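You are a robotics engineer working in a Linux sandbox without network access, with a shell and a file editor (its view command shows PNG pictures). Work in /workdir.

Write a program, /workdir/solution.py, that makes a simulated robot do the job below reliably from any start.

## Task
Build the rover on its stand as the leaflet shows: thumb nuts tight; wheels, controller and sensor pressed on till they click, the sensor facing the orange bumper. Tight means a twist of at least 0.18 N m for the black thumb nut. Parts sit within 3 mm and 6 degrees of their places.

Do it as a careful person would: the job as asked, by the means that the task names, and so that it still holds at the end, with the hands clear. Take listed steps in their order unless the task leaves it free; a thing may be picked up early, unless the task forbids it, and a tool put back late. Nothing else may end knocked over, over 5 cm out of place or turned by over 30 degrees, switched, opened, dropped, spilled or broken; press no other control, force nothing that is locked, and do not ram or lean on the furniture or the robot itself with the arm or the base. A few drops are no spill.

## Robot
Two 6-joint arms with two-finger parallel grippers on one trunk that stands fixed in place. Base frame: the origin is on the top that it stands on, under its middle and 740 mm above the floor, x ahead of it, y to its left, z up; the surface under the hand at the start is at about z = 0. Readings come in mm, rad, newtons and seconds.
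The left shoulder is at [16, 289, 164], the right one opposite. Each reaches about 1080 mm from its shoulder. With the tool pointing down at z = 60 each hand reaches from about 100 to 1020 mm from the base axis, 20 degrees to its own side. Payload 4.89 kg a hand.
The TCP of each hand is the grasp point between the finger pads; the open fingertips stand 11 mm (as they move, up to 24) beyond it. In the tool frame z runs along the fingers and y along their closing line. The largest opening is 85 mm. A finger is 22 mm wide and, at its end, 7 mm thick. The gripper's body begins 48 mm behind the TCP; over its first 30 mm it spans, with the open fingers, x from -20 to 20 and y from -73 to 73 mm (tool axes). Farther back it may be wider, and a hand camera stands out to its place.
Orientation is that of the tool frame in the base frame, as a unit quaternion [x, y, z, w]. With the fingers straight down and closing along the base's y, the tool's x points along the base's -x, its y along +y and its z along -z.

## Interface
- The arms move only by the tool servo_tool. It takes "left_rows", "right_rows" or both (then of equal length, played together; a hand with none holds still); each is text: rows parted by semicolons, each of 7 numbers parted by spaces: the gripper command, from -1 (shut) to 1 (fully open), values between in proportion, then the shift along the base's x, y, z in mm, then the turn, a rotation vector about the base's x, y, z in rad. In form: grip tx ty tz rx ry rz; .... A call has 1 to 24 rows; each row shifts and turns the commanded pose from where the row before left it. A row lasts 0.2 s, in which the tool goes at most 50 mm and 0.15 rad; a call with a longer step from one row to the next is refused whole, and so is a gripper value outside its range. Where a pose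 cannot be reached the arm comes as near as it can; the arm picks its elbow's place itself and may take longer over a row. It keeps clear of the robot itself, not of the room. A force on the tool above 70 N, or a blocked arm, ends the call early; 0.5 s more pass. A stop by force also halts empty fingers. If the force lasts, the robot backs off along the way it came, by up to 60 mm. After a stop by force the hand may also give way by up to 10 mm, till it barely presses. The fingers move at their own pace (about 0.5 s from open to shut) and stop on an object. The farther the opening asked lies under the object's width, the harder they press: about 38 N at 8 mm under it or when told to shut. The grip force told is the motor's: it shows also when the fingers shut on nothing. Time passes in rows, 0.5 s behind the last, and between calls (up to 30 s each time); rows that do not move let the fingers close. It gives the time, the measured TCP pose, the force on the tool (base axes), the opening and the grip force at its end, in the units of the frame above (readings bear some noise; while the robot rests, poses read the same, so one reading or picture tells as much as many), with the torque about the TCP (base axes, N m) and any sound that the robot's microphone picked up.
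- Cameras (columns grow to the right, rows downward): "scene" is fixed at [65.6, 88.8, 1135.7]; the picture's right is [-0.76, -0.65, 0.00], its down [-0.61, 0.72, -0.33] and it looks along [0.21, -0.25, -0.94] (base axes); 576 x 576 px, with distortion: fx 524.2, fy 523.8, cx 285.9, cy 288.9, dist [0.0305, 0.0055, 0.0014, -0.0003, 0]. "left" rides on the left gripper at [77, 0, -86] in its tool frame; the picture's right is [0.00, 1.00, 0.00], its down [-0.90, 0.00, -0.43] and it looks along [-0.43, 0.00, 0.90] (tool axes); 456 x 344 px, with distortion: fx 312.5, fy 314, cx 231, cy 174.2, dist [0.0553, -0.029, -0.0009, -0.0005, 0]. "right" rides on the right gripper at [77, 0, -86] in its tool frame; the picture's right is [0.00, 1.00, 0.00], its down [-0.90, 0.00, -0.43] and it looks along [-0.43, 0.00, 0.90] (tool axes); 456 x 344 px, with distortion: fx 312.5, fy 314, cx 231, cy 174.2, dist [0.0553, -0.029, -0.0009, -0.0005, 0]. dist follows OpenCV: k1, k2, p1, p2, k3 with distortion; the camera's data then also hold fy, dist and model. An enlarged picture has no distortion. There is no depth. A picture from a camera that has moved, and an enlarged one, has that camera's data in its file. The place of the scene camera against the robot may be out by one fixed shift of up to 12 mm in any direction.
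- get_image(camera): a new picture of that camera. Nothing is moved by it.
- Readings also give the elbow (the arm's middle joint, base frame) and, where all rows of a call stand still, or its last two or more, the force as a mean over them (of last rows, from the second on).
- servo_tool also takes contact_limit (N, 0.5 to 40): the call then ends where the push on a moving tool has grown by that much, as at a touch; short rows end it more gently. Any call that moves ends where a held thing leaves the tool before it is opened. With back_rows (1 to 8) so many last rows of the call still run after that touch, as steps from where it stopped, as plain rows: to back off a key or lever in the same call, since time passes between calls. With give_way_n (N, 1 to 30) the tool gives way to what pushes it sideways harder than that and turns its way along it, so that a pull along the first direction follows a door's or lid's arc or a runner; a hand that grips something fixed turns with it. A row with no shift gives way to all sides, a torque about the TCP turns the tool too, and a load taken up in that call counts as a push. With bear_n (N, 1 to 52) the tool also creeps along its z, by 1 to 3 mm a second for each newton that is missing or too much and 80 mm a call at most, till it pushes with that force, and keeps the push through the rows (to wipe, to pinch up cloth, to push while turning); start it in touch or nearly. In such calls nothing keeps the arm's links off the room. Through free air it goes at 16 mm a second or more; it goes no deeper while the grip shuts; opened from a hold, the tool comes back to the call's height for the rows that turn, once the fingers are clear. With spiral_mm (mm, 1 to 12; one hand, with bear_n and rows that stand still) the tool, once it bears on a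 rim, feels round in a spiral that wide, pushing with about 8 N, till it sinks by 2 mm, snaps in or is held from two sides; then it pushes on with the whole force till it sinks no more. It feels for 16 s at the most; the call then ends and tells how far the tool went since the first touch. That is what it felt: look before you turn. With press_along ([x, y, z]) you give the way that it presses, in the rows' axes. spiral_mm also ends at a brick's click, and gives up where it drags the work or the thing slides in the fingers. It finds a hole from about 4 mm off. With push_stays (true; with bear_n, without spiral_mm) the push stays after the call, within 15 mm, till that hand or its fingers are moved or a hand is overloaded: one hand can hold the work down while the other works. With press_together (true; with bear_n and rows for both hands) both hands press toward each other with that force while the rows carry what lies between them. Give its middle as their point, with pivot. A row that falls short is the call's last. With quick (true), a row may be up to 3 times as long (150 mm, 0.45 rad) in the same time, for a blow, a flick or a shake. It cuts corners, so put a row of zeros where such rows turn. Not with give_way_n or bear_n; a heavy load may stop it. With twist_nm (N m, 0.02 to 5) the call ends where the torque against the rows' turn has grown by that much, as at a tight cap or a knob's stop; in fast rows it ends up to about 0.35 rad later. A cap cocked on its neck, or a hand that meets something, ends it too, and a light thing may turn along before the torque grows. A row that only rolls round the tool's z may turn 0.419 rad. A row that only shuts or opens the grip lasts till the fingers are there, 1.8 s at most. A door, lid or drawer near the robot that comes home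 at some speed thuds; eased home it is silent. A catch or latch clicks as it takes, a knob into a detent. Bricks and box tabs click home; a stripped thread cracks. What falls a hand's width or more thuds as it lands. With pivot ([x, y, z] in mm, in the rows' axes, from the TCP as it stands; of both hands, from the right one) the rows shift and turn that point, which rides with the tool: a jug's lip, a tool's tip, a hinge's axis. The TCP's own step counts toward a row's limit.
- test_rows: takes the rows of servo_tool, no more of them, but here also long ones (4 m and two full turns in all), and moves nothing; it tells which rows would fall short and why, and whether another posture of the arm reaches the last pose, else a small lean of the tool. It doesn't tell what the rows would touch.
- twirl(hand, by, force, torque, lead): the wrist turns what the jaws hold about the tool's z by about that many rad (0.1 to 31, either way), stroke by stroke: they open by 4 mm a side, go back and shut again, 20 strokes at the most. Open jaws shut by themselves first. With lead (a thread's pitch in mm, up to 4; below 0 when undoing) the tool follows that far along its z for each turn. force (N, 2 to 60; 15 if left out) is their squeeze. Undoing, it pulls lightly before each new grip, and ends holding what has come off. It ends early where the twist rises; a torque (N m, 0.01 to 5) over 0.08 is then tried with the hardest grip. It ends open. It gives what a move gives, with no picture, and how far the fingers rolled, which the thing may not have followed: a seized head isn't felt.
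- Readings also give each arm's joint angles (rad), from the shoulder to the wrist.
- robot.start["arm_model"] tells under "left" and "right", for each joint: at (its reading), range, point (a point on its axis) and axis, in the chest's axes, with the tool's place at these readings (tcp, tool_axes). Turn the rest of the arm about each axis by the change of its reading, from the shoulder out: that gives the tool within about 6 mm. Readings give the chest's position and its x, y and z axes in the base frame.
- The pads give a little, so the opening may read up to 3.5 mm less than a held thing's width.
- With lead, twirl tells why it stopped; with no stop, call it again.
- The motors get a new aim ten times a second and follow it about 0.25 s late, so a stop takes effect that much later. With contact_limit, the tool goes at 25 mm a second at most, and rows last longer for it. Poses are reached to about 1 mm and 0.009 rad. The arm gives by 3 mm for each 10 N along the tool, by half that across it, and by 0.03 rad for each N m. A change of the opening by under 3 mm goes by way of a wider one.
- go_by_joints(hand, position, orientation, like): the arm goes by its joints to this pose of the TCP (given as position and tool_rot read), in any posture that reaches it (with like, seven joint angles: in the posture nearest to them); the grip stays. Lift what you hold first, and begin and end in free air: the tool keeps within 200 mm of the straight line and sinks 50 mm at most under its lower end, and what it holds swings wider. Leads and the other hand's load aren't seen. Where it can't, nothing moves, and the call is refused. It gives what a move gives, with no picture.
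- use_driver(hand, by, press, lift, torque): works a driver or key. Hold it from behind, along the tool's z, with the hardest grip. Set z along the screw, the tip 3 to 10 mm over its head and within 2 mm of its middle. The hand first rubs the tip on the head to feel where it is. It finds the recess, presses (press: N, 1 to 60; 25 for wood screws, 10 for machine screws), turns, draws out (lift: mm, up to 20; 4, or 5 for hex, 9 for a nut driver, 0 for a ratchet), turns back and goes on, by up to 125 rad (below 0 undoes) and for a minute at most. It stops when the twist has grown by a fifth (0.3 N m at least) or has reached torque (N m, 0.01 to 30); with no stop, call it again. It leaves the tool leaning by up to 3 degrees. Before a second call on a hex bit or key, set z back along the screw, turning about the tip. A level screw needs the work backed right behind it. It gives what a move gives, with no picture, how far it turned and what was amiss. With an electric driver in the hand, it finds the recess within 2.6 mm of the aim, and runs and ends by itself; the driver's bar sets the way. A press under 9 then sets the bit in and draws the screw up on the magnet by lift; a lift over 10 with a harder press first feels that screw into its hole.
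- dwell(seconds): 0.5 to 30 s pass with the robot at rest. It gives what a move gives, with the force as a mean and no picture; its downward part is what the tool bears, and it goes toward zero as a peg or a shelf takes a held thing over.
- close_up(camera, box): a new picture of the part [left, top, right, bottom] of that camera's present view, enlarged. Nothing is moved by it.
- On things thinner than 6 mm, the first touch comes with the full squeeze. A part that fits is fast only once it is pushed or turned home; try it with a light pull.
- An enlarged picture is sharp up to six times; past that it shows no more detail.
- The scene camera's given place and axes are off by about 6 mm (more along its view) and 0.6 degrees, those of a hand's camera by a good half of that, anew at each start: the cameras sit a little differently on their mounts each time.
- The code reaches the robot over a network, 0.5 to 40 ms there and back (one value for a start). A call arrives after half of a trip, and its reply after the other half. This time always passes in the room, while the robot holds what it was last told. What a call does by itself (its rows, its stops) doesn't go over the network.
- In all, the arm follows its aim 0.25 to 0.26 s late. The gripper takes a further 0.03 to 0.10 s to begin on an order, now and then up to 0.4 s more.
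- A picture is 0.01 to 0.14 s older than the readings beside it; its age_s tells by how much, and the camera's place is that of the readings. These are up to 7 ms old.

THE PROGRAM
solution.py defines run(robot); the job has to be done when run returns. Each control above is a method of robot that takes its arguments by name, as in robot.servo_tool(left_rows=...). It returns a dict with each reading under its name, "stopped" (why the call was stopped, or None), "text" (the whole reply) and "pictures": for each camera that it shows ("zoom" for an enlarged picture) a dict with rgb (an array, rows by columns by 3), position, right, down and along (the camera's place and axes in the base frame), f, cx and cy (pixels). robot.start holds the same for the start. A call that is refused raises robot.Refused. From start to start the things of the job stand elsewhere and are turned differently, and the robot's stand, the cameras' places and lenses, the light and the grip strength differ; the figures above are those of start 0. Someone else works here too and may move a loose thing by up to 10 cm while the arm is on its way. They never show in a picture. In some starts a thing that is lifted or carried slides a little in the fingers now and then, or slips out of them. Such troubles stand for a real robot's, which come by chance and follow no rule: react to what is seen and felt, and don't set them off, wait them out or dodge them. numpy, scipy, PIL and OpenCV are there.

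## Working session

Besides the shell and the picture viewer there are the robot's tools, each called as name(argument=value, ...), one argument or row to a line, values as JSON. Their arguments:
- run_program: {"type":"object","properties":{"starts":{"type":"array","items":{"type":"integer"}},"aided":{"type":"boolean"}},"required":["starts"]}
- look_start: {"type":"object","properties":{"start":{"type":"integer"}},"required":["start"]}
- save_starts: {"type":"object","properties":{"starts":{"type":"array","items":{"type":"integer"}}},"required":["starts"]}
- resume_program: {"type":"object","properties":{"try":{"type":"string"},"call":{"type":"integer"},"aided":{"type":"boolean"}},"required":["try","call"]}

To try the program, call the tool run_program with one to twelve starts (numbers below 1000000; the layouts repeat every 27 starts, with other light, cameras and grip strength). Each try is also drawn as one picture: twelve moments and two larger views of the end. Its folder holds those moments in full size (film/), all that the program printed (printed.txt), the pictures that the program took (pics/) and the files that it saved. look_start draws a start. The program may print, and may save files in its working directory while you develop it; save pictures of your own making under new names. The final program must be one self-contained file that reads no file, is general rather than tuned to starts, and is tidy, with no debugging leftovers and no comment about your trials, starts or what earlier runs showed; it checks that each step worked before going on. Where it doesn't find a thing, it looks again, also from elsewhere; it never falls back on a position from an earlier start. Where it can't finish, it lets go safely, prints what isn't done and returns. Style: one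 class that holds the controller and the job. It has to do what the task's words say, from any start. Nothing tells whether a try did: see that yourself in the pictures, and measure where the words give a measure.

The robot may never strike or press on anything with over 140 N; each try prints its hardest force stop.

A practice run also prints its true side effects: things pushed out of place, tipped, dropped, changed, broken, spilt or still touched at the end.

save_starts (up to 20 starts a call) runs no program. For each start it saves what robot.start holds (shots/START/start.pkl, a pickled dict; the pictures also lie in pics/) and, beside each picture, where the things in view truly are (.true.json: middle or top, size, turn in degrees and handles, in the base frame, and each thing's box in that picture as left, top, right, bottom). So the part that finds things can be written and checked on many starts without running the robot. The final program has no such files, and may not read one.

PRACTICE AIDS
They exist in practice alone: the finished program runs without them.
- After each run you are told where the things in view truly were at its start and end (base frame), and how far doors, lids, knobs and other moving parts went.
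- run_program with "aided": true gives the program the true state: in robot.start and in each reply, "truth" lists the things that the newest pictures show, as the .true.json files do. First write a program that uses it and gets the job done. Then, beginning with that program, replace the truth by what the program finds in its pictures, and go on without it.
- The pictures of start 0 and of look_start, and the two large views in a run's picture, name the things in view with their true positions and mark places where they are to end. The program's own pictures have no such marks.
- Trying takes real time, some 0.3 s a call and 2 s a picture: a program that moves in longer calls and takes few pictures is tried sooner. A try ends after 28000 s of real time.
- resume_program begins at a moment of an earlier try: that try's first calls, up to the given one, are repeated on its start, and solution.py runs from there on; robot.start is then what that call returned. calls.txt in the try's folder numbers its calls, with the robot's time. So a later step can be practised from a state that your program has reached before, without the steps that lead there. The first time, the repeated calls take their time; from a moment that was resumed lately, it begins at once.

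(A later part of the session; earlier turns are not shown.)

```bash
cd /workdir && cat src/a_head.py src/b_kit.py
```

```text
"""Builds the rover kit on its stand with two arms and their hand cameras.

Lengths are in mm. A pose is a 4 x 4 matrix. Every part is modelled as a few boxes and rods;
the same model serves to find the part in pictures and to keep the hands clear of it.
"""
import re
from collections import namedtuple
from functools import lru_cache, reduce
from itertools import islice, product
from types import SimpleNamespace

import cv2
import numpy as np
from scipy import ndimage, sparse
from scipy.optimize import least_squares
from scipy.sparse.csgraph import dijkstra
from scipy.spatial import ConvexHull
from scipy.spatial.transform import Rotation

Solid = namedtuple("Solid", "round frame half bevel paint")
View = namedtuple("View", "hand rgb camera f cx cy tool blockers")
Fit = namedtuple("Fit", "pose agreement shown support", defaults=(0.0, 0.0, 0.0))
Match = namedtuple("Match", "evidence share pose")
X, Y, Z = np.eye(3)
SIDES = (-1, 1)


# ---------------------------------------------------------------- poses and solids

def pose(position=(0, 0, 0), turn=(0, 0, 0)):
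    """The pose at a position, turned by a rotation vector in degrees."""
    matrix = np.eye(4)
    matrix[:3, :3] = Rotation.from_rotvec(np.radians(turn)).as_matrix()
    matrix[:3, 3] = position
    return matrix


def axes(y, z, position=(0, 0, 0)):
    """The pose with the given y and z axes."""
    matrix = np.eye(4)
    matrix[:3] = np.column_stack([np.cross(y, z), y, z, position])
    return matrix


def inverse(matrix):
    return np.linalg.inv(matrix)


def carry(matrix, points):
    return np.asarray(points, float) @ matrix[:3, :3].T + matrix[:3, 3]


def shifted(matrix, shift):
    return pose(shift) @ matrix


def turned(matrix, turn):
    """The pose turned about its own origin by a rotation vector in base axes, in degrees."""
    return pose(matrix[:3, 3], turn) @ pose(-matrix[:3, 3]) @ matrix


def turn_between(start, end):
    return np.degrees(Rotation.from_matrix(end[:3, :3] @ start[:3, :3].T).as_rotvec())


def length(vectors):
    return np.linalg.norm(vectors, axis=-1)


def unit(vectors):
    return vectors / np.maximum(length(vectors), 1e-12)[..., None]


def angle(a, b):
    return np.degrees(np.arccos(np.clip(np.dot(a, b), -1, 1)))


def swing(a, b):
    """The least turn that takes the direction a to b."""
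    axis = np.cross(a, b)
    if length(axis) < 1e-6:
        axis = np.cross(a, Y if abs(a[1]) < 0.9 else X)
    return unit(axis) * angle(a, b)


def without_spin(matrix, model):
    """The pose with the origin and z axis of matrix that is turned the least from the model."""
    return shifted(turned(model, swing(model[:3, 2], matrix[:3, 2])), (matrix - model)[:3, 3])


def alike(matrices, model, degrees=35, shift=60):
    """Which of the poses are within so many degrees and mm of the model."""
    facing = (matrices[..., :3, :3] * model[:3, :3]).sum((-1, -2)) > 1 + 2 * np.cos(np.radians(degrees))
    return facing & (length(matrices[..., :3, 3] - model[:3, 3]) < shift)


def wrap(degrees):
    return (degrees + 180) % 360 - 180


def from_segment(points, start, end):
    way = end - start
    share = np.clip(((points - start) * way).sum(-1) / (way * way).sum(-1), 0, 1)
    return length(points - start - share[..., None] * way)


def heading(degrees):
    return np.array([np.cos(np.radians(degrees)), np.sin(np.radians(degrees)), 0])


def box(centre, size, paint=None, bevel=0.0):
    return Solid(False, pose(centre), np.array(size) / 2, bevel, paint)


def rod(centre, axis, diameter, height, paint=None, bevel=0.0):
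    return Solid(True, pose(centre, swing(Z, axis)), np.array([diameter, diameter, height]) / 2, bevel, paint)


def placed(shape, matrix):
    return [solid._replace(frame=matrix @ solid.frame) for solid in shape]


def distance(solid, points):
    """The signed distance of points from a solid."""
    local = (points - solid.frame[:3, 3]) @ solid.frame[:3, :3]
    if solid.round:
        excess = np.stack([np.hypot(local[..., 0], local[..., 1]), abs(local[..., 2])], -1) - solid.half[1:]
    else:
        excess = abs(local) - solid.half
    return length(np.maximum(excess, 0)) + np.minimum(excess.max(-1), 0)


def skin(shape, gap):
    """Points on the surfaces of a shape, at most gap apart."""
    points = []
    for solid in shape:
        counts = np.ceil(2 * solid.half / gap).astype(int) + 1
        grid = np.stack(np.meshgrid(*[np.linspace(-1, 1, n) for n in counts]), -1).reshape(-1, 3)
        grid = grid[abs(grid).max(1) > 0.999]
        if solid.round:
            grid[:, :2] = unit(grid[:, :2]) * abs(grid[:, :2]).max(1)[:, None]
        points.append(carry(solid.frame, grid * solid.half))
    return np.concatenate(points)


def depths(shape, eye, directions):
    """How far each ray goes till it meets each solid; infinite where it misses."""
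    result = []
    for solid in shape:
        start = (eye - solid.frame[:3, 3]) @ solid.frame[:3, :3]
        way = directions @ solid.frame[:3, :3]
        way[abs(way) < 1e-9] = 1e-9
        half = solid.half - 0.3 * solid.bevel
        middle, spread = -start / way, half / abs(way)
        enter, leave = middle - spread, middle + spread
        if solid.round:
            a, b = (way[:, :2] ** 2).sum(1), way[:, :2] @ start[:2]
            root = b * b - a * (start[:2] @ start[:2] - half[0] ** 2)
            chord = np.sqrt(np.maximum(root, 0))
            enter = np.maximum((-b - chord) / a, enter[:, 2])
            leave = np.where(root > 0, np.minimum((-b + chord) / a, leave[:, 2]), -1)
        else:
            enter, leave = enter.max(1), leave.min(1)
        result.append(np.where((enter <= leave) & (enter > 0), enter, np.inf))
    return np.array(result).reshape(len(shape), len(directions))


def paints_met(shape, eye, directions):
    """The paint that each ray meets first, or an empty name, and how far it goes till then."""
    met = np.r_[np.full((1, directions[..., 0].size), np.inf), depths(shape, eye, directions.reshape(-1, 3))]
    paints = np.array([""] + [str(solid.paint) for solid in shape])
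    return paints[met.argmin(0)].reshape(directions.shape[:-1]), met.min(0).reshape(directions.shape[:-1])


def silhouette(solid, eye, gap):
    """Points on the outline of a solid as seen from the eye, with the outward normals there."""
    eye = carry(inverse(solid.frame), eye)
    half = np.maximum(solid.half - solid.bevel, 0)
    pieces = [np.zeros((0, 9))]

    def straight(corner, axis):
        count = int(2 * (half @ axis) / gap)
        spots = (corner + np.outer((2 * np.arange(count) + 1) / max(count, 1) - 1, axis)) * half
        pieces.append(np.c_[spots, np.tile(np.r_[axis, corner], (count, 1))])

    if solid.round:
        around = np.linspace(0, 2 * np.pi, max(12, int(2 * np.pi * half[0] / gap)), endpoint=False)
        ring = np.c_[np.cos(around), np.sin(around), 0 * around]
        for side in SIDES:
            rim = ring[(ring @ eye > half[0]) != (side * eye[2] > half[2])] + side * Z
            pieces.append(np.c_[rim * half, np.cross(Z, rim), rim])
            if length(eye[:2]) > half[0]:
                tangent = np.arctan2(eye[1], eye[0]) + side * np.arccos(half[0] / length(eye[:2]))
                straight(heading(np.degrees(tangent)), Z)
    else:
        for (u, v, axis), a, b in product(((X, Y, Z), (Y, Z, X), (Z, X, Y)), SIDES, SIDES):
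            if (a * eye @ u > half @ u) != (b * eye @ v > half @ v):
                straight(a * u + b * v, axis)
    points, along, outward = np.split(np.concatenate(pieces), 3, axis=1)
    normals = unit(np.cross(along, points - eye))
    normals *= np.where((normals * outward).sum(1) < 0, -1, 1)[:, None]
    return carry(solid.frame, points + solid.bevel * normals), normals @ solid.frame[:3, :3].T


def visible_outline(shape, eye, gap, blockers=()):
    """The outline points of a shape that have another paint behind them, and which are not blocked."""
    pieces = [silhouette(solid, eye, gap) if solid.paint else (np.zeros((0, 3)),) * 2 for solid in shape]
    owner = np.repeat(np.arange(len(shape)), [len(piece[0]) for piece in pieces])
    points, normals = map(np.concatenate, zip(*pieces))
    sight = points + 0.15 * normals - eye
    met = depths(shape, eye, unit(sight))
    met[owner, np.arange(len(owner))] = np.inf
    paints = np.array([str(solid.paint) for solid in shape])
    blends = np.isfinite(met.min(0)) & (paints[met.argmin(0)] == paints[owner])
    keep = (met.min(0) > length(sight) - 0.3) & ~blends
    blocked = depths(blockers, eye, unit(sight[keep])).min(0, initial=np.inf) < length(sight[keep]) - 0.3
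    return points[keep], normals[keep], ~blocked

# ---------------------------------------------------------------- the kit

PLATE_HEIGHT = 44.0
CORNERS = list(product(SIDES, SIDES))
STUDS = [np.array([89.0 * a, 34.0 * b, 0]) for a, b in CORNERS]

# The chassis' frame lies in the middle of the plate's top, with x pointing away from the bumper.
CHASSIS = [box((0, 0, -2), (200, 130, 4), "plate"), box((-104.6, 0, 3), (8.6, 110, 13.5), "orange", 2.5)]
for a, b in CORNERS:
    CHASSIS += [
        box((4.7 * a, 28.5 * b, 0), (2, 45, 0.1), "copper"), box((17 * a, 50.6 * b, 0), (26, 2, 0.1), "copper"),
        rod((89 * a, 34 * b, 16), Z, 6, 32, "steel", 0.7),
        box((28.5 * a, 20.6 * b, 3.5), (13, 3, 7)), box((36.1 * a, 11 * b, 3.5), (3, 22, 7)),
        box((61 * a, 39 * b, 6.5), (36, 3, 13)), box((79.1 * a, 50.5 * b, 6.5), (3, 26, 13)),
        box((50.5 * a, 62.1 * b, 5), (15, 3, 10)), box((11.6 * a, 50.6 * b, 3.5), (3, 15, 7))]
STAND = [box((0, 0, -24), (150, 60, 40)), box((0, 0, -41), (170, 100, 6)), box((0, 0, -42), (22, 142, 4))]
STAND += [rod((61 * side, 0, 2), Z, 6, 4) for side in SIDES]
RACK = [box((0, 0, 3), (60, 60, 6))] + [box((20 * side, 0, 9), (4, 60, 6)) for side in SIDES]

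# The frame of each part lies in the middle of its main body.
SHAPES = {
    "chassis": CHASSIS,
    "battery": [box((0, 0, 0), (68, 37, 19), "blue", 3), box((0, 0, 9.5), (50, 28, 0.1), "white")],
    "motor": [box((13, 0, 0), (36.8, 18.8, 21.8), "yellow", 1.6), rod((-15.8, 0, 0), X, 18.7, 20.8, "steel", 1.2),
              rod((-28.8, 0, 0), X, 18.1, 5.2, "black", 1.2), rod((20.5, 14.55, 0), Y, 5.2, 10.3, "white")],
    "spacer": [rod((0, 0, 0), Z, 14.9, 22.7, "grey")]
    + [rod((0, 0, 11.35 * side), Z, size, thick, paint) for side in SIDES
       for size, thick, paint in ((14.9, 0.1, "white"), (6.6, 0.2, "hole"))],
    "deck": [box((0, 0, 0), (200, 130, 4), "brown"), box((0, 0, 2), (200, 130, 0.1), "wood"),
             box((-27, 0, 22), (22, 22, 40), "black", 1.5), box((-27, 0, 46), (10, 10, 8), "grey")]
    + [rod(stud + 2 * Z, Z, 7.5, 0.2, "hole") for stud in STUDS]
    + [box((36, 30.1 * side, 5), (47.2, 3, 6), "black") for side in SIDES]
    + [box((36 + 22.1 * a, 24 * b, 5), (3, 9, 6), "black") for a, b in CORNERS],
    "nut": [rod((0, 0, 3.75), Z, 26, 10.5, "black", 0.8), rod((0, 0, -5.25), Z, 16, 7.5, "black"),
            rod((0, 0, 9), Z, 9, 0.1, "brass"), rod((0, 0, 9), Z, 6.6, 0.2, "hole"),
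            rod((0, 0, -9), Z, 8, 0.1, "hole")],
    "wheel": [rod((0, 0, 0), Z, 56, 18, "black", 3), rod((0, 0, -11), Z, 11, 4, "red")]
    + [rod((0, 0, 9 * side), Z, 44, 0.1, "red") for side in SIDES],
    "controller": [box((0, 0, 0), (56, 40, 17), "green", 1), box((0, 2.6, 8.5), (15.4, 15.4, 0.1), "black")],
    "sensor": [box((0, 0, 0), (22, 46, 28), "teal", 1)]
    + [rod((15.2, 12.5 * side, 3), X, 16, 8.4, "steel", 0.8) for side in SIDES],
}

# ups: the part's axes that point up as it usually lies. marks: the paints by which it is spotted and
# the radius of that patch. round: it is the same all round its z axis.
Kind = namedtuple("Kind", "count ups marks radius round")
KINDS = {
    "chassis": Kind(1, [Z], ["orange"], 10, False),
    "deck": Kind(1, [Z], ["wood"], 60, False),
    "battery": Kind(1, [Z], ["blue"], 30, False),
    "motor": Kind(4, [Z, -Z], ["yellow"], 15, False),
    "sensor": Kind(1, [Z], ["teal"], 18, False),
    "controller": Kind(1, [Z], ["green"], 26, False),
    "wheel": Kind(4, [X], ["black", "red"], 24, True),
    "nut": Kind(4, [Z], ["black"], 14, True),
    "spacer": Kind(4, [Z], ["white"], 8, True),
}
SKINS = {kind: skin(shape, 5) for kind, shape in SHAPES.items()}

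# Pictures are balanced so that the mat has this colour. A paint is a range of log(red / green),
# of log(blue / green) and of log brightness, and the weight of its evidence.
MAT_COLOUR = np.array([90.0, 108.0, 78.0])
PAINTS = {
    "mat": (-0.24, -0.08, -0.38, -0.22, 3.5, 5.2, 1),
    "plate": (0.02, 0.15, -0.2, -0.04, 3.1, 4.8, 0.5),
    "orange": (0.42, 1.0, -3.5, -0.6, 3.6, 5.2, 2),
    "copper": (0.1, 0.4, -0.5, -0.25, 3.7, 5.5, 1),
    "steel": (-0.1, 0.14, -0.33, -0.04, 3.3, 5.6, 0.5),
    "blue": (-2.0, -0.15, 0.15, 1.2, 3.2, 5.0, 1.5),
    "white": (0.03, 0.17, -0.25, -0.05, 4.7, 5.6, 1.5),
    "grey": (-0.08, 0.12, -0.34, -0.05, 3.7, 5.2, 0.5),
    "yellow": (0.08, 0.36, -3.5, -0.72, 3.4, 5.2, 1.5),
    "black": (-0.03, 0.25, -0.4, 0.0, 2.0, 4.15, 1),
    "hole": (-0.2, 0.9, -1.5, 0.0, 2.0, 4.4, 0.5),
    "brass": (0.1, 0.32, -0.85, -0.45, 4.0, 5.4, 3),
    "wood": (0.22, 0.38, -0.65, -0.38, 4.2, 5.4, 1),
    "brown": (0.2, 0.6, -1.0, -0.25, 2.5, 4.8, 0.5),
    "red": (0.45, 3.0, -0.8, 0.05, 2.5, 4.8, 1.5),
    "green": (-2.5, -0.3, -1.0, -0.3, 3.0, 4.9, 1.5),
    "teal": (-2.5, -0.33, -0.17, 0.08, 3.2, 5.1, 1.5),
}

# Where a part can be held: the point between the pads, their closing line, the width there and
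# half the size of the patch that they can touch.
GRIPS = {
    "battery": [((0, 0, 0), Y, 37, (31, 0, 6.5)), ((0, 0, 0), X, 68, (0, 15, 6.5)), ((0, 0, 0), Z, 19, (31, 15, 0))],
    "motor": [((0, 0, 0), X, 63, (0, 6, 6)), ((13, -4, 0), Z, 22, (15, 4, 0))]
    + [((-17.5, 0, 0), np.roll(heading(a), 1), 18.7, (8, 0, 0)) for a in (0, 20, 90, 160)],
    "spacer": [((0, 0, 0), heading(a), 15, (0, 0, 11)) for a in range(0, 180, 15)],
    "deck": [((-27, 0, 18), X, 22, (0, 10, 16)), ((-27, 0, 18), Y, 22, (10, 0, 16))],
    "nut": [((0, 0, 3), heading(a), 26, (0, 0, 4.5)) for a in range(0, 180, 15)],
    "wheel": [((0, 0, z), heading(a), 56, (0, 0, 2.5)) for a in range(0, 180, 15) for z in (3.5, -3.5)],
    "controller": [((0, 0, 0), Y, 40, (27, 0, 7.5)), ((0, 0, 0), X, 56, (0, 19, 7.5)), ((0, 0, 0), Z, 17, (27, 19, 0))],
    "sensor": [((0, 0, 2), Y, 46, (10, 0, 11)), ((0, 0, 0), Z, 28, (10, 22, 0)), ((4.2, 0, 3), X, 30.4, (0, 12, 5))],
}
# More of them, for a part that has fallen into a narrow place.
SPARE_GRIPS = {
    "motor": [((21.5, 0, 0), Y, 18.8, (8, 0, 9.5)), ((21.5, 0, 0), Z, 22, (8, 8, 0))]
    + [((-17.5, 0, 0), np.roll(heading(a), 1), 18.7, (12, 0, 0)) for a in (45, 70, 110, 135)],
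    "spacer": [((0, 0, 0), Z, 23, (5.5, 5.5, 0))],
    "nut": [((0, 0, 0), Z, 18, (5.5, 5.5, 0))],
    "wheel": [(19 * heading(a), Z, 18, (4, 4, 0)) for a in range(0, 360, 45)],
}
# How far the fingertips may go past that point, the firmest hold first.
GRIP_DEPTHS = {"wheel": (12, 7, 2), "sensor": (8, 4, 0)}
USUAL_DEPTHS = (6, 2, -2)
# The axes that can point up when a part is laid down on the mat.
ALL_AXES = [X, Y, Z, -X, -Y, -Z]
STABLE_UPS = {"battery": ALL_AXES, "motor": [Z, -Z, Y], "spacer": [Z, -Z, X], "deck": [Z], "nut": [Z, -Z, X],
              "wheel": [X, Z, -Z], "controller": ALL_AXES, "sensor": [Z, -Z, X, Y, -Y]}

# Turns after which a part still has nearly the same outline.
LOOKALIKES = {"battery": [180 * X], "motor": [90 * X, 180 * X, -90 * X], "nut": [180 * X], "controller": [180 * X],
              "sensor": [180 * X, 180 * Y, 180 * Z]}

# The parts that click home, and the push in newtons that they may be given.
CLICK_FORCES = {"wheel": 12, "controller": 22, "sensor": 22}
# The twists in N m to which a thumb nut is turned: the second is for a grip too weak for the first.
NUT_TWISTS = (0.26, 0.21)
THREAD_PITCH = 1.0


def seat(name, kind, where, entry, way=-Z):
    """A part's place on the chassis; it goes in along way and is guided over the last entry mm."""
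    return SimpleNamespace(name=name, kind=kind, where=where, way=way, entry=entry, part=None)


def leaflet():
    """The seats in the order of the leaflet's steps."""
    corners = [(("rear" if a > 0 else "front") + (" right" if b > 0 else " left"), a, b) for a, b in CORNERS]
    return [
        seat("battery", "battery", pose(9.5 * Z), 7),
        *(seat(f"{name} motor", "motor", axes(b * Y, a * b * Z, (45.5 * a, 50.55 * b, 11)), 13)
          for name, a, b in corners),
        *(seat(f"{name} spacer", "spacer", pose((89 * a, 34 * b, 11.5)), 32) for name, a, b in corners),
        seat("deck", "deck", pose(25 * Z), 9),
        *(seat(f"{name} thumb nut", "nut", pose((89 * a, 34 * b, 36)), 5) for name, a, b in corners),
        *(seat(f"{name} wheel", "wheel", axes(b * Z, b * Y, (66 * a, 75.3 * b, 11)), 9, -b * Y)
          for name, a, b in corners),
        seat("controller", "controller", pose((36, 0, 35.5), 90 * Z), 6),
        seat("sensor", "sensor", pose((-27, 0, 81), 180 * Z), 8),
    ]


def same_poses(kind, where):
    """The poses in which a part looks and fits as it does in the given one."""
    spins = range(0, 360, 15) if KINDS[kind].round else (0, 180) if kind in ("battery", "controller") else (0,)
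    flips = (0, 180) if kind == "spacer" else (0,)
    return [where @ pose(turn=flip * X) @ pose(turn=spin * Z) for flip in flips for spin in spins]


# ---------------------------------------------------------------- the hands

HANDS = {"left": 1, "right": -1}
OPEN = 85.0
ARM_STIFFNESS = 2.8
SHOULDER_HEIGHT, WRIST_OFFSET, WRIST_LINK, WRIST_LENGTH = 164.0, 133.0, 100.0, 242.0
JOINT_RADIUS = 85.0
HAND_BALLS = [((0, 0, -60), 55), ((0, 0, -150), 55), ((0, 0, -242), 50), ((77, 0, -100), 25),
              ((0, 50, -20), 15), ((0, -50, -20), 15)]
DOWN = axes(Y, -Z)
CAMERA_MOUNT = axes(unit(np.array([-0.9027, 0, -0.4303])), unit(np.array([-0.4303, 0, 0.9027])), (77, 0, -86))


def fingertip(opening):
    """How far the fingertips stand beyond the TCP."""
    return np.interp(opening, (0, 20, 40, 62, 85), (24, 23.7, 22.3, 18.4, 11))


def fingers(opening):
    tip, half = fingertip(opening), opening / 2
    return [box((0, side * y, tip - back), size) for side in SIDES for y, back, size in (
        (half + 3.75, 19, (22, 7.5, 38)), (half + 9, 26, (14, 8, 24)),
        (half + 14, 48, (28, 28, 22)), (38.75, 73, (40, 66.5, 28)))]


@lru_cache(maxsize=None)
def hand_points(opening):
    """Points on the fingers, the gripper's body, the camera and the wrist."""
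    shape = fingers(opening)
    body = [rod((0, 0, -175), Z, 90, 220), box((72, 0, -100), (66, 50, 46))]
    return np.concatenate([skin(shape[0::4] + shape[1::4], 4), skin(shape[2::4] + shape[3::4], 10), skin(body, 18)])


def lowest_point(holds, tools):
    """The height of the hand's lowest point; tools has a row of poses for each hold."""
    widths, lowest = np.array([hold.width for hold in holds]), np.full(tools.shape[:2], np.inf)
    for width in set(widths):
        points, rows = hand_points(width), tools[widths == width][..., 2, :]
        heights = (rows @ np.r_[point, 1] for point in points[ConvexHull(points).vertices])
        lowest[widths == width] = reduce(np.minimum, heights)
    return lowest


@lru_cache(maxsize=None)
def grasps(kind, spare=False):
    """All ways to hold a part: the tool's pose in the part's frame, the width and a cost.

    Slanted fingers can also take it by a corner of their pads, which keeps them off the mat.
    Spare holds are less firm: they may be shallow, or near an edge of the pads.
    """
    result, grid = [], np.array(list(product(np.linspace(-1, 1, 9), repeat=3)))
    grips = GRIPS[kind] + (SPARE_GRIPS.get(kind, []) if spare else [])
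    for (centre, closing, width, patch), side, slant in product(grips, SIDES, range(0, 360, 15)):
        approach = carry(pose(turn=slant * closing), X if abs(closing[2]) > 0.01 else Z)
        places = [(depth, 0, 0.8 * rank) for rank, depth in enumerate(GRIP_DEPTHS.get(kind, USUAL_DEPTHS))]
        places += [(2.5, 7.5 * corner, 2.0) for corner in SIDES if slant % 90]
        if spare:
            places = [(depth, aside, (abs(aside) - depth + 6) / 4)
                      for depth in (6, 2, -2, -5.5) for aside in (0, -7.5, 7.5, -14, 14)]
        for depth, aside, cost in places:
            tips = axes(side * closing, approach, centre) @ pose((aside, 0, depth))
            touched = carry(inverse(tips), centre + grid * patch)
            touched = touched[(abs(touched[:, 0]) < 10.3) & (touched[:, 2] < -0.7)]
            tool = backed(tips, fingertip(width))
            if (len(touched) and length(np.ptp(touched, axis=0)) > 3.5
                    and distance_to(carry(tool, hand_points(width + 2)), SHAPES[kind]) > 0.4):
                out_of_sight = max(0, -inverse(tool)[0, 3]) / 40
                result.append(SimpleNamespace(tool=tool, width=width, cost=cost + out_of_sight))
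    return result


def pointing(yaw, pitch=0.0, position=(0, 0, 0)):
    """A tool pose with the fingers down; a pitch of 25 degrees makes the camera look straight down."""
    return pose(position, yaw * Z) @ DOWN @ pose(turn=pitch * Y)


def aimed(target, reach, yaw, pitch):
    """The tool pose from which the camera looks at a point from the given distance."""
    tool = pointing(yaw, pitch)
    return shifted(tool, target - carry(tool @ CAMERA_MOUNT, reach * Z))


def backed(tool, by):
    return tool @ pose(-by * Z)


def distance_to(points, solids):
    """The least distance of the points from the solids, where that is under 8 mm."""
    least = 8.0
    low, high = points.min(0), points.max(0)
    for solid in solids:
        centre, extent = solid.frame[:3, 3], abs(solid.frame[:3, :3]) @ solid.half + 8
        if (centre + extent > low).all() and (centre - extent < high).all():
            near = points[(abs(points - centre) < extent).all(1)]
            least = distance(solid, near).min(initial=least)
    return least
```

```bash
cd /workdir && cat src/c_vision.py
```

```text
# ---------------------------------------------------------------- pictures

def project(view, points):
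    local = carry(inverse(view.camera), points)
    return local[..., :2] / np.maximum(local[..., 2:], 1e-3) * view.f + (view.cx, view.cy)


def rays(view, pixels):
    flat = (np.asarray(pixels, float) - (view.cx, view.cy)) / view.f
    return unit(np.concatenate([flat, np.ones_like(flat[..., :1])], -1) @ view.camera[:3, :3].T)


def on_level(view, pixels, height):
    way = rays(view, pixels)
    return view.camera[:3, 3] + way * ((height - view.camera[2, 3]) / way[..., 2:])


def sample(image, pixels):
    """The image's values at a 2-D array of pixels; NaN outside it."""
    return cv2.remap(image.astype(np.float32), pixels.astype(np.float32), None, cv2.INTER_LINEAR,
                     borderMode=cv2.BORDER_CONSTANT, borderValue=(np.nan,) * 4)


def find_edges(view, shape, where, reach):
    """Looks for a shape's outline within reach (mm) of where it should be.

    Gives the outline's points in the shape's frame, for each the plane through the eye in which
    its edge was seen (normal and offset), the number of points in sight and the number of all.
    """
    eye, back = view.camera[:3, 3], inverse(where)
    pixel = length(eye - where[:3, 3]) / view.f
    local, normals, clear = visible_outline(shape, carry(back, eye), max(0.8, 5 * pixel), placed(view.blockers, back))
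    local, normals = local[clear], normals[clear]
    if not len(local):
        return local, local, np.zeros(0), 0, len(clear)
    points, normals = carry(where, local), normals @ where[:3, :3].T
    spots = project(view, points)
    across = unit(project(view, points + normals) - spots)
    span = max(2.0, reach / pixel)
    steps = np.arange(-span - 3, span + 3.01, 0.5)
    profiles = sample(view.rgb, spots[:, None] + steps[:, None] * across[:, None])
    inside = np.isfinite(profiles).all((1, 2))
    profiles = np.nan_to_num(profiles)
    slope = length(ndimage.gaussian_filter1d(profiles, 1.6, axis=1, order=1))
    peaks = (slope >= np.roll(slope, 1, 1)) & (slope >= np.roll(slope, -1, 1)) & (abs(steps) < span)
    merit = peaks * slope / (ndimage.gaussian_filter1d(profiles.mean(2), 4, axis=1) + 20)
    merit *= np.exp(-0.5 * (steps / span) ** 2)
    rows, best = np.arange(len(spots)), np.clip(merit.argmax(1), 1, len(steps) - 2)
    before, at, after = (slope[rows, best + k] for k in (-1, 0, 1))
    offset = steps[best] + np.clip(0.25 * (before - after) / np.minimum(before - 2 * at + after, -1e-9), -1, 1)
    edges = spots + offset[:, None] * across
    planes = unit(np.cross(rays(view, edges + across[:, ::-1] * (-1, 1)), rays(view, edges)))
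    found = inside & (merit[rows, best] > 0.02)
    return local[found], planes[found], planes[found] @ eye, int(inside.sum()), len(clear)


def fit_pose(views, shape, guess, slack, reaches=(3, 2, 1.2, 0.8), slack_axes=np.eye(3)):
    """Fits a pose to the edges in the views; tells what share of the outline is in sight and agrees.

    slack says how far the pose may leave the guess: three shifts (mm) and three turns (degrees).
    """
    change, where = np.zeros(6), guess
    for reach in reaches:
        found = [find_edges(view, shape, where, reach) for view in views]
        local, planes, offsets = (np.concatenate([each[k] for each in found]) for k in range(3))
        if len(local) < 8:
            return Fit(guess)
        for _ in range(4):
            points = carry(where, local)
            misfit = (points * planes).sum(1) - offsets
            weights = 1 / (1 + (4 * misfit / reach) ** 2) / (0.3 * reach) ** 2 * min(1, 100 / len(local))
            lever = np.radians(np.cross(points - where[:3, 3], planes))
            slopes = np.c_[planes @ slack_axes, lever @ slack_axes]
            stiffness = 1 / np.square(slack)
            change -= np.linalg.solve(slopes.T * weights @ slopes + np.diag(stiffness),
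                                      slopes.T @ (weights * misfit) + stiffness * change)
            where = shifted(turned(guess, slack_axes @ change[3:]), slack_axes @ change[:3])
    pixel = max(length(view.camera[:3, 3] - where[:3, 3]) / view.f for view in views)
    in_sight, total = (sum(each[k] for each in found) for k in (3, 4))
    agreeing = (abs(misfit) < max(0.45, 0.7 * pixel)).sum()
    return Fit(where, agreeing / in_sight, in_sight / total, 2 * agreeing - in_sight)


def fit_camera(views, guesses):
    """Finds how a hand's camera truly sits on its mount from several views of the chassis.

    guesses hold the chassis' pose as each view alone shows it. Gives the correction of the
    camera's pose, the chassis' pose and the median misfit of the edges.
    """
    def unpack(values):
        return pose(values[:3], values[3:6]), shifted(turned(level, values[9] * Z), values[6:9])

    def misfits(values):
        correction, chassis = unpack(values)
        each = [(carry(inverse(view.camera @ correction) @ chassis, local) * planes).sum(1)
                for view, (local, planes) in zip(views, found)]
        return np.concatenate(each + [0.02 * values])

    level = turned(guesses[0], swing(guesses[0][:3, 2], Z))
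    values, seen, wheres = np.zeros(10), views, guesses
    for reach in (1.5, 2, 1, 0.8):
        found = [find_edges(view, CHASSIS, where, reach) for view, where in zip(seen, wheres)]
        found = [(each[0], each[1] @ view.camera[:3, :3]) for view, each in zip(seen, found)]
        result = least_squares(misfits, values, loss="soft_l1" if seen is views else "cauchy", f_scale=reach / 4)
        values = result.x
        correction, chassis = unpack(values)
        seen, wheres = [view._replace(camera=view.camera @ correction) for view in views], [chassis] * len(views)
    return correction, chassis, np.median(abs(result.fun))


def tones(rgb):
    logs = np.log(rgb + 8)
    return np.stack([logs[..., 0] - logs[..., 1], logs[..., 2] - logs[..., 1], logs.mean(-1)], -1)


def likeness(tone, paint):
    """How well each pixel fits a paint, from 0 to 1."""
    low, high = np.reshape(PAINTS[paint][:6], (3, 2)).T
    excess = np.maximum(np.maximum(low - tone, tone - high), 0) / (0.06, 0.06, 0.15)
    return np.nan_to_num(np.exp(-(excess ** 2).sum(-1)))


def pixel_grid(columns, rows):
    return np.stack(np.meshgrid(columns, rows), -1).astype(float)


def cover(view, solids):
    """The mask of the pixels that the solids take up."""
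    mask = np.zeros(view.rgb.shape[:2], np.uint8)
    for solid in solids:
        points = skin([solid], solid.half[0] / 1.5 if solid.round else 2 * solid.half.max())
        points = points[(points - view.camera[:3, 3]) @ view.camera[:3, 2] > 5]
        if len(points) > 2:
            cv2.fillConvexPoly(mask, cv2.convexHull(project(view, points).clip(-9999, 9999).astype(np.int32)), 1)
    return cv2.dilate(mask, np.ones((5, 5), np.uint8)) > 0


def spot_marks(view, kind, hidden):
    """The pixels at which a patch of the kind's paints and size stands out, the clearest first."""
    tone = tones(cv2.blur(view.rgb, (2, 2)))
    patch = np.max([likeness(tone, paint) for paint in KINDS[kind].marks], 0) * ~hidden
    size = KINDS[kind].radius * view.f / length(on_level(view, (view.cx, view.cy), 20) - view.camera[:3, 3])
    response = cv2.GaussianBlur(patch, (0, 0), 0.7 * size) - cv2.GaussianBlur(patch, (0, 0), 1.4 * size)
    peaks = (response == ndimage.maximum_filter(response, int(3 * size) + 1)) & (response > 0.07)
    return np.argwhere(peaks)[np.argsort(-response[peaks])][:, ::-1]


def resting(kind, up, yaw=0.0, floor=0.0):
    """The pose of a part that lies at the origin with the given axis pointing up."""
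    turn = pose(turn=yaw * Z) @ pose(turn=swing(up, Z))
    return shifted(turn, (floor - carry(turn, SKINS[kind])[:, 2].min()) * Z)


def levelled(kind, where):
    """The pose made exact if the part lies nearly flat."""
    if KINDS[kind].round and abs(where[2, 2]) < 0.9:
        where = where @ pose(turn=np.degrees(np.arctan2(where[2, 1], where[2, 0])) * Z)
    for up in STABLE_UPS[kind]:
        if angle(where[2, :3], up) < 3:
            where, sunk = turned(where, swing(where[:3, :3] @ up, Z)), resting(kind, up)[2, 3] - where[2, 3]
            return shifted(where, sunk * (abs(sunk) < 2) * Z)
    return where


def match(view, kind, pixel, postures, reach):
    """Tries postures of a part within reach (mm) of a pixel against the picture's colours.

    Gives for each of them its evidence, the share that this is of a full fit, and its best pose.
    """
    shape = [solid for solid in SHAPES[kind] if solid.paint and solid.half[:2].max() > 2.5]
    eye, radius = view.camera[:3, 3], length(SKINS[kind]).max()
    scale = view.f / ((on_level(view, pixel, postures[0][2, 3]) - eye) @ view.camera[:3, 2])
    stride, inner = 1.2 * radius * scale / 20, np.arange(-20, 21)
    margin = int(reach * scale / stride) + 1
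    outer = np.arange(-20 - margin, 21 + margin)
    field = pixel + stride * pixel_grid(outer, outer)
    tone = tones(sample(cv2.GaussianBlur(view.rgb, (0, 0), max(0.4, 0.3 * stride)), field))
    behind, depth = paints_met(view.blockers, eye, rays(view, field))
    known = sum(likeness(tone, paint) * (behind == paint) for paint in PAINTS if paint in behind)
    in_front = length(on_level(view, field, postures[0][2, 3]) - eye) - depth
    seen = np.isfinite(tone[..., 0]) & (in_front < np.where(behind == "None", 0, 0.5 * radius))
    mat, evidence = likeness(tone, "mat"), {}
    for paint in {solid.paint for solid in shape}:
        fit = likeness(tone, paint)
        gain = PAINTS[paint][6] * ((2 - known) * fit - 1) - mat * (1 - fit)
        evidence[paint] = (seen * np.where(in_front > 0, gain.clip(0), gain)).astype(np.float32)
    sight = rays(view, pixel + stride * pixel_grid(inner, inner))
    results = []
    for posture in postures:
        where = shifted(posture, on_level(view, pixel, posture[2, 3]) * (1, 1, 0))
        shown = paints_met(placed(shape, where), eye, sight)[0]
        total = sum(cv2.matchTemplate(evidence[paint], (shown == paint).astype(np.float32), cv2.TM_CCORR)
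                    for paint in evidence)
        full = sum(PAINTS[paint][6] * (shown == paint).sum() for paint in evidence)
        best = np.array(np.unravel_index(total.argmax(), total.shape)[::-1]) - margin
        spot = on_level(view, pixel + stride * best, posture[2, 3])
        results.append(Match(total.max(), total.max() / full, shifted(posture, spot * (1, 1, 0))))
    return results


def best_matches(view, kind, pixel, postures, reach):
    return sorted(match(view, kind, pixel, postures, reach), key=lambda each: -each.evidence)


def quality(fit):
    """How well a part was seen, from 0 to 1."""
    return fit.agreement * min(1.0, fit.shown / 0.6)


def spoke_contrast(view, where):
    """How strongly the side of a wheel that faces the camera shows six spokes."""
    side = np.sign((view.camera[:3, 3] - where[:3, 3]) @ where[:3, 2])
    around = np.arange(0, 360, 5)
    rings = [[radius * heading(a) + 8.7 * side * Z for a in around] for radius in (12, 14.5, 17)]
    shades = np.log(sample(view.rgb[..., 0], project(view, carry(where, rings))) + 8)
    shades = np.ma.masked_invalid(shades).anom().filled(0)
    return abs(shades @ np.exp(6j * np.radians(around))).mean() / len(around)


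def lookalikes(views, kind, fit):
    """The fit made anew, and then those of the poses with nearly the same outline that are not sunk in the mat."""
    rivals = [fit.pose @ pose(turn=turn) for turn in LOOKALIKES.get(kind, [])]
    return [fit_pose(views, SHAPES[kind], where, (1.5, 1.5, 1.5, 0.5, 0.5, 1))
            for where in [fit.pose] + [rival for rival in rivals if carry(rival, SKINS[kind])[:, 2].min() > -4]]


def likeliest(views, kind, fit):
    """The fit, or that of a pose with nearly the same outline if the views speak clearly for it.

    A wheel that shows only edge-on counts as not surely seen.
    """
    if kind == "wheel":
        facing = [unit(view.camera[:3, 3] - fit.pose[:3, 3]) @ fit.pose[:3, 2] for view in views]
        best = np.argmax(np.abs(facing))
        if abs(facing[best]) < 0.22:
            return fit._replace(agreement=min(fit.agreement, 0.7))
        wrong = (spoke_contrast(views[best], fit.pose) > 0.2 * abs(facing[best])) != (facing[best] > 0)
        return fit._replace(pose=fit.pose @ pose(turn=180 * wrong * X))
    own, *rivals = lookalikes(views, kind, fit)
    to_beat = 1.08 * max(fit.support, own.support) + 4
    return max([fit] + [rival for rival in rivals if rival.support > to_beat], key=lambda each: each.support)


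def edge_field(view, blur):
    """The direction of the edges round each pixel, as a doubled angle; faint and strong edges count alike."""
    logs = cv2.GaussianBlur(np.log(view.rgb + 8), (0, 0), 1.5)
    field = ((np.gradient(logs, axis=1) + 1j * np.gradient(logs, axis=0)) ** 2).sum(-1)
    field /= abs(field) + 0.002
    return cv2.GaussianBlur(np.dstack([field.real, field.imag]), (0, 0), blur)


def rank_by_edges(views, kind, turns, point):
    """Each turn of a part with the place near a point where its outline lies best on edges; the best first."""
    places = point + 2.0 * np.array(list(product(range(-7, 8), repeat=3)))
    scores = np.zeros((len(turns), len(places)))
    for view in views:
        eye = view.camera[:3, 3]
        field = edge_field(view, 1.2 * view.f / length(eye - point))
        moves = project(view, places) - project(view, point)
        for score, turn in zip(scores, turns):
            points, normals, _ = visible_outline(placed(SHAPES[kind], shifted(turn, point)), eye, 2.5)
            spots = project(view, points)
            doubled = (unit(project(view, points + normals) - spots) @ (1, 1j)) ** 2
            found = np.nan_to_num(sample(field, spots + moves[:, None]))
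            score += (found[..., 0] @ doubled.real + found[..., 1] @ doubled.imag) / np.sqrt(len(points))
    return [(turns[k], places[scores[k].argmax()]) for k in np.argsort(-scores.max(1))]


def locate(views, kind, point):
    """The fits of a part near a point in several views, whichever way it lies; the best supported first."""
    def judge(turns, centre, reach):
        postures = [shifted(turn, centre[2] * Z) for turn in turns]
        matches = [match(view, kind, project(view, centre), postures, reach) for view in views]
        ranked = sorted(zip(turns, zip(*matches)), key=lambda pair: -sum(each.evidence for each in pair[1]))
        return [(turn, meeting_point([each.pose[:3, 3] for each in found])) for turn, found in ranked]

    def meeting_point(seen):
        eyes = np.array([view.camera[:3, 3] for view in views])
        ways = unit(np.array(seen) - eyes)
        across = np.eye(3) - ways[:, :, None] * ways[:, None]
        return np.linalg.solve(across.sum(0) + 1e-3 * np.eye(3), (across @ eyes[..., None]).sum(0)[:, 0] + 1e-3 * point)

    def apart(a, b):
        return angle(a[:3, 2], b[:3, 2]) if KINDS[kind].round else length(turn_between(a, b))

    def distinct(candidates):
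        leads = []
        for turn, centre in candidates:
            if len(leads) < 6 and all(apart(turn, other) > 35 for other, _ in leads):
                leads.append((turn, centre))
        return leads

    def refined(turn, centre, nudges, tilt):
        for size in (14, 7):
            turn, centre = judge([pose(turn=size * np.array(nudge)) @ turn for nudge in nudges], centre, 8)[0]
        return fit_pose(views, SHAPES[kind], shifted(turn, centre), (4, 4, 4, tilt, tilt, 8), (5, 3, 2, 1.5, 1, 0.8))

    if KINDS[kind].round:
        ups = [np.roll(heading(tilt), 2) for tilt in range(0, 181, 30)]
    else:
        ups = [unit(np.array(up)) for up in product((-1.0, 0, 1), repeat=3) if 0 < np.count_nonzero(up) < 3]
    turns = [pose(turn=yaw * Z) @ pose(turn=swing(up, Z)) for up in ups for yaw in range(0, 360, 20)]
    ranked = judge(turns, point, 30)
    fits = [refined(*lead, list(product((-1, 0, 1), repeat=3)), 8) for lead in distinct(ranked)]
    if KINDS[kind].radius < 15:
        fits += [fit_pose(views, SHAPES[kind], shifted(*lead), (3, 3, 3, 10, 10, 10), (3, 2, 1.5, 1, 0.8))
                 for lead in distinct(rank_by_edges(views, kind, turns, point))]
    for up in STABLE_UPS[kind]:
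        fits.append(refined(*next(lead for lead in ranked if lead[0][2, :3] @ up > 0.999), (0 * Z, Z, -Z), 2))
    return sorted(fits, key=lambda fit: -fit.support)
```

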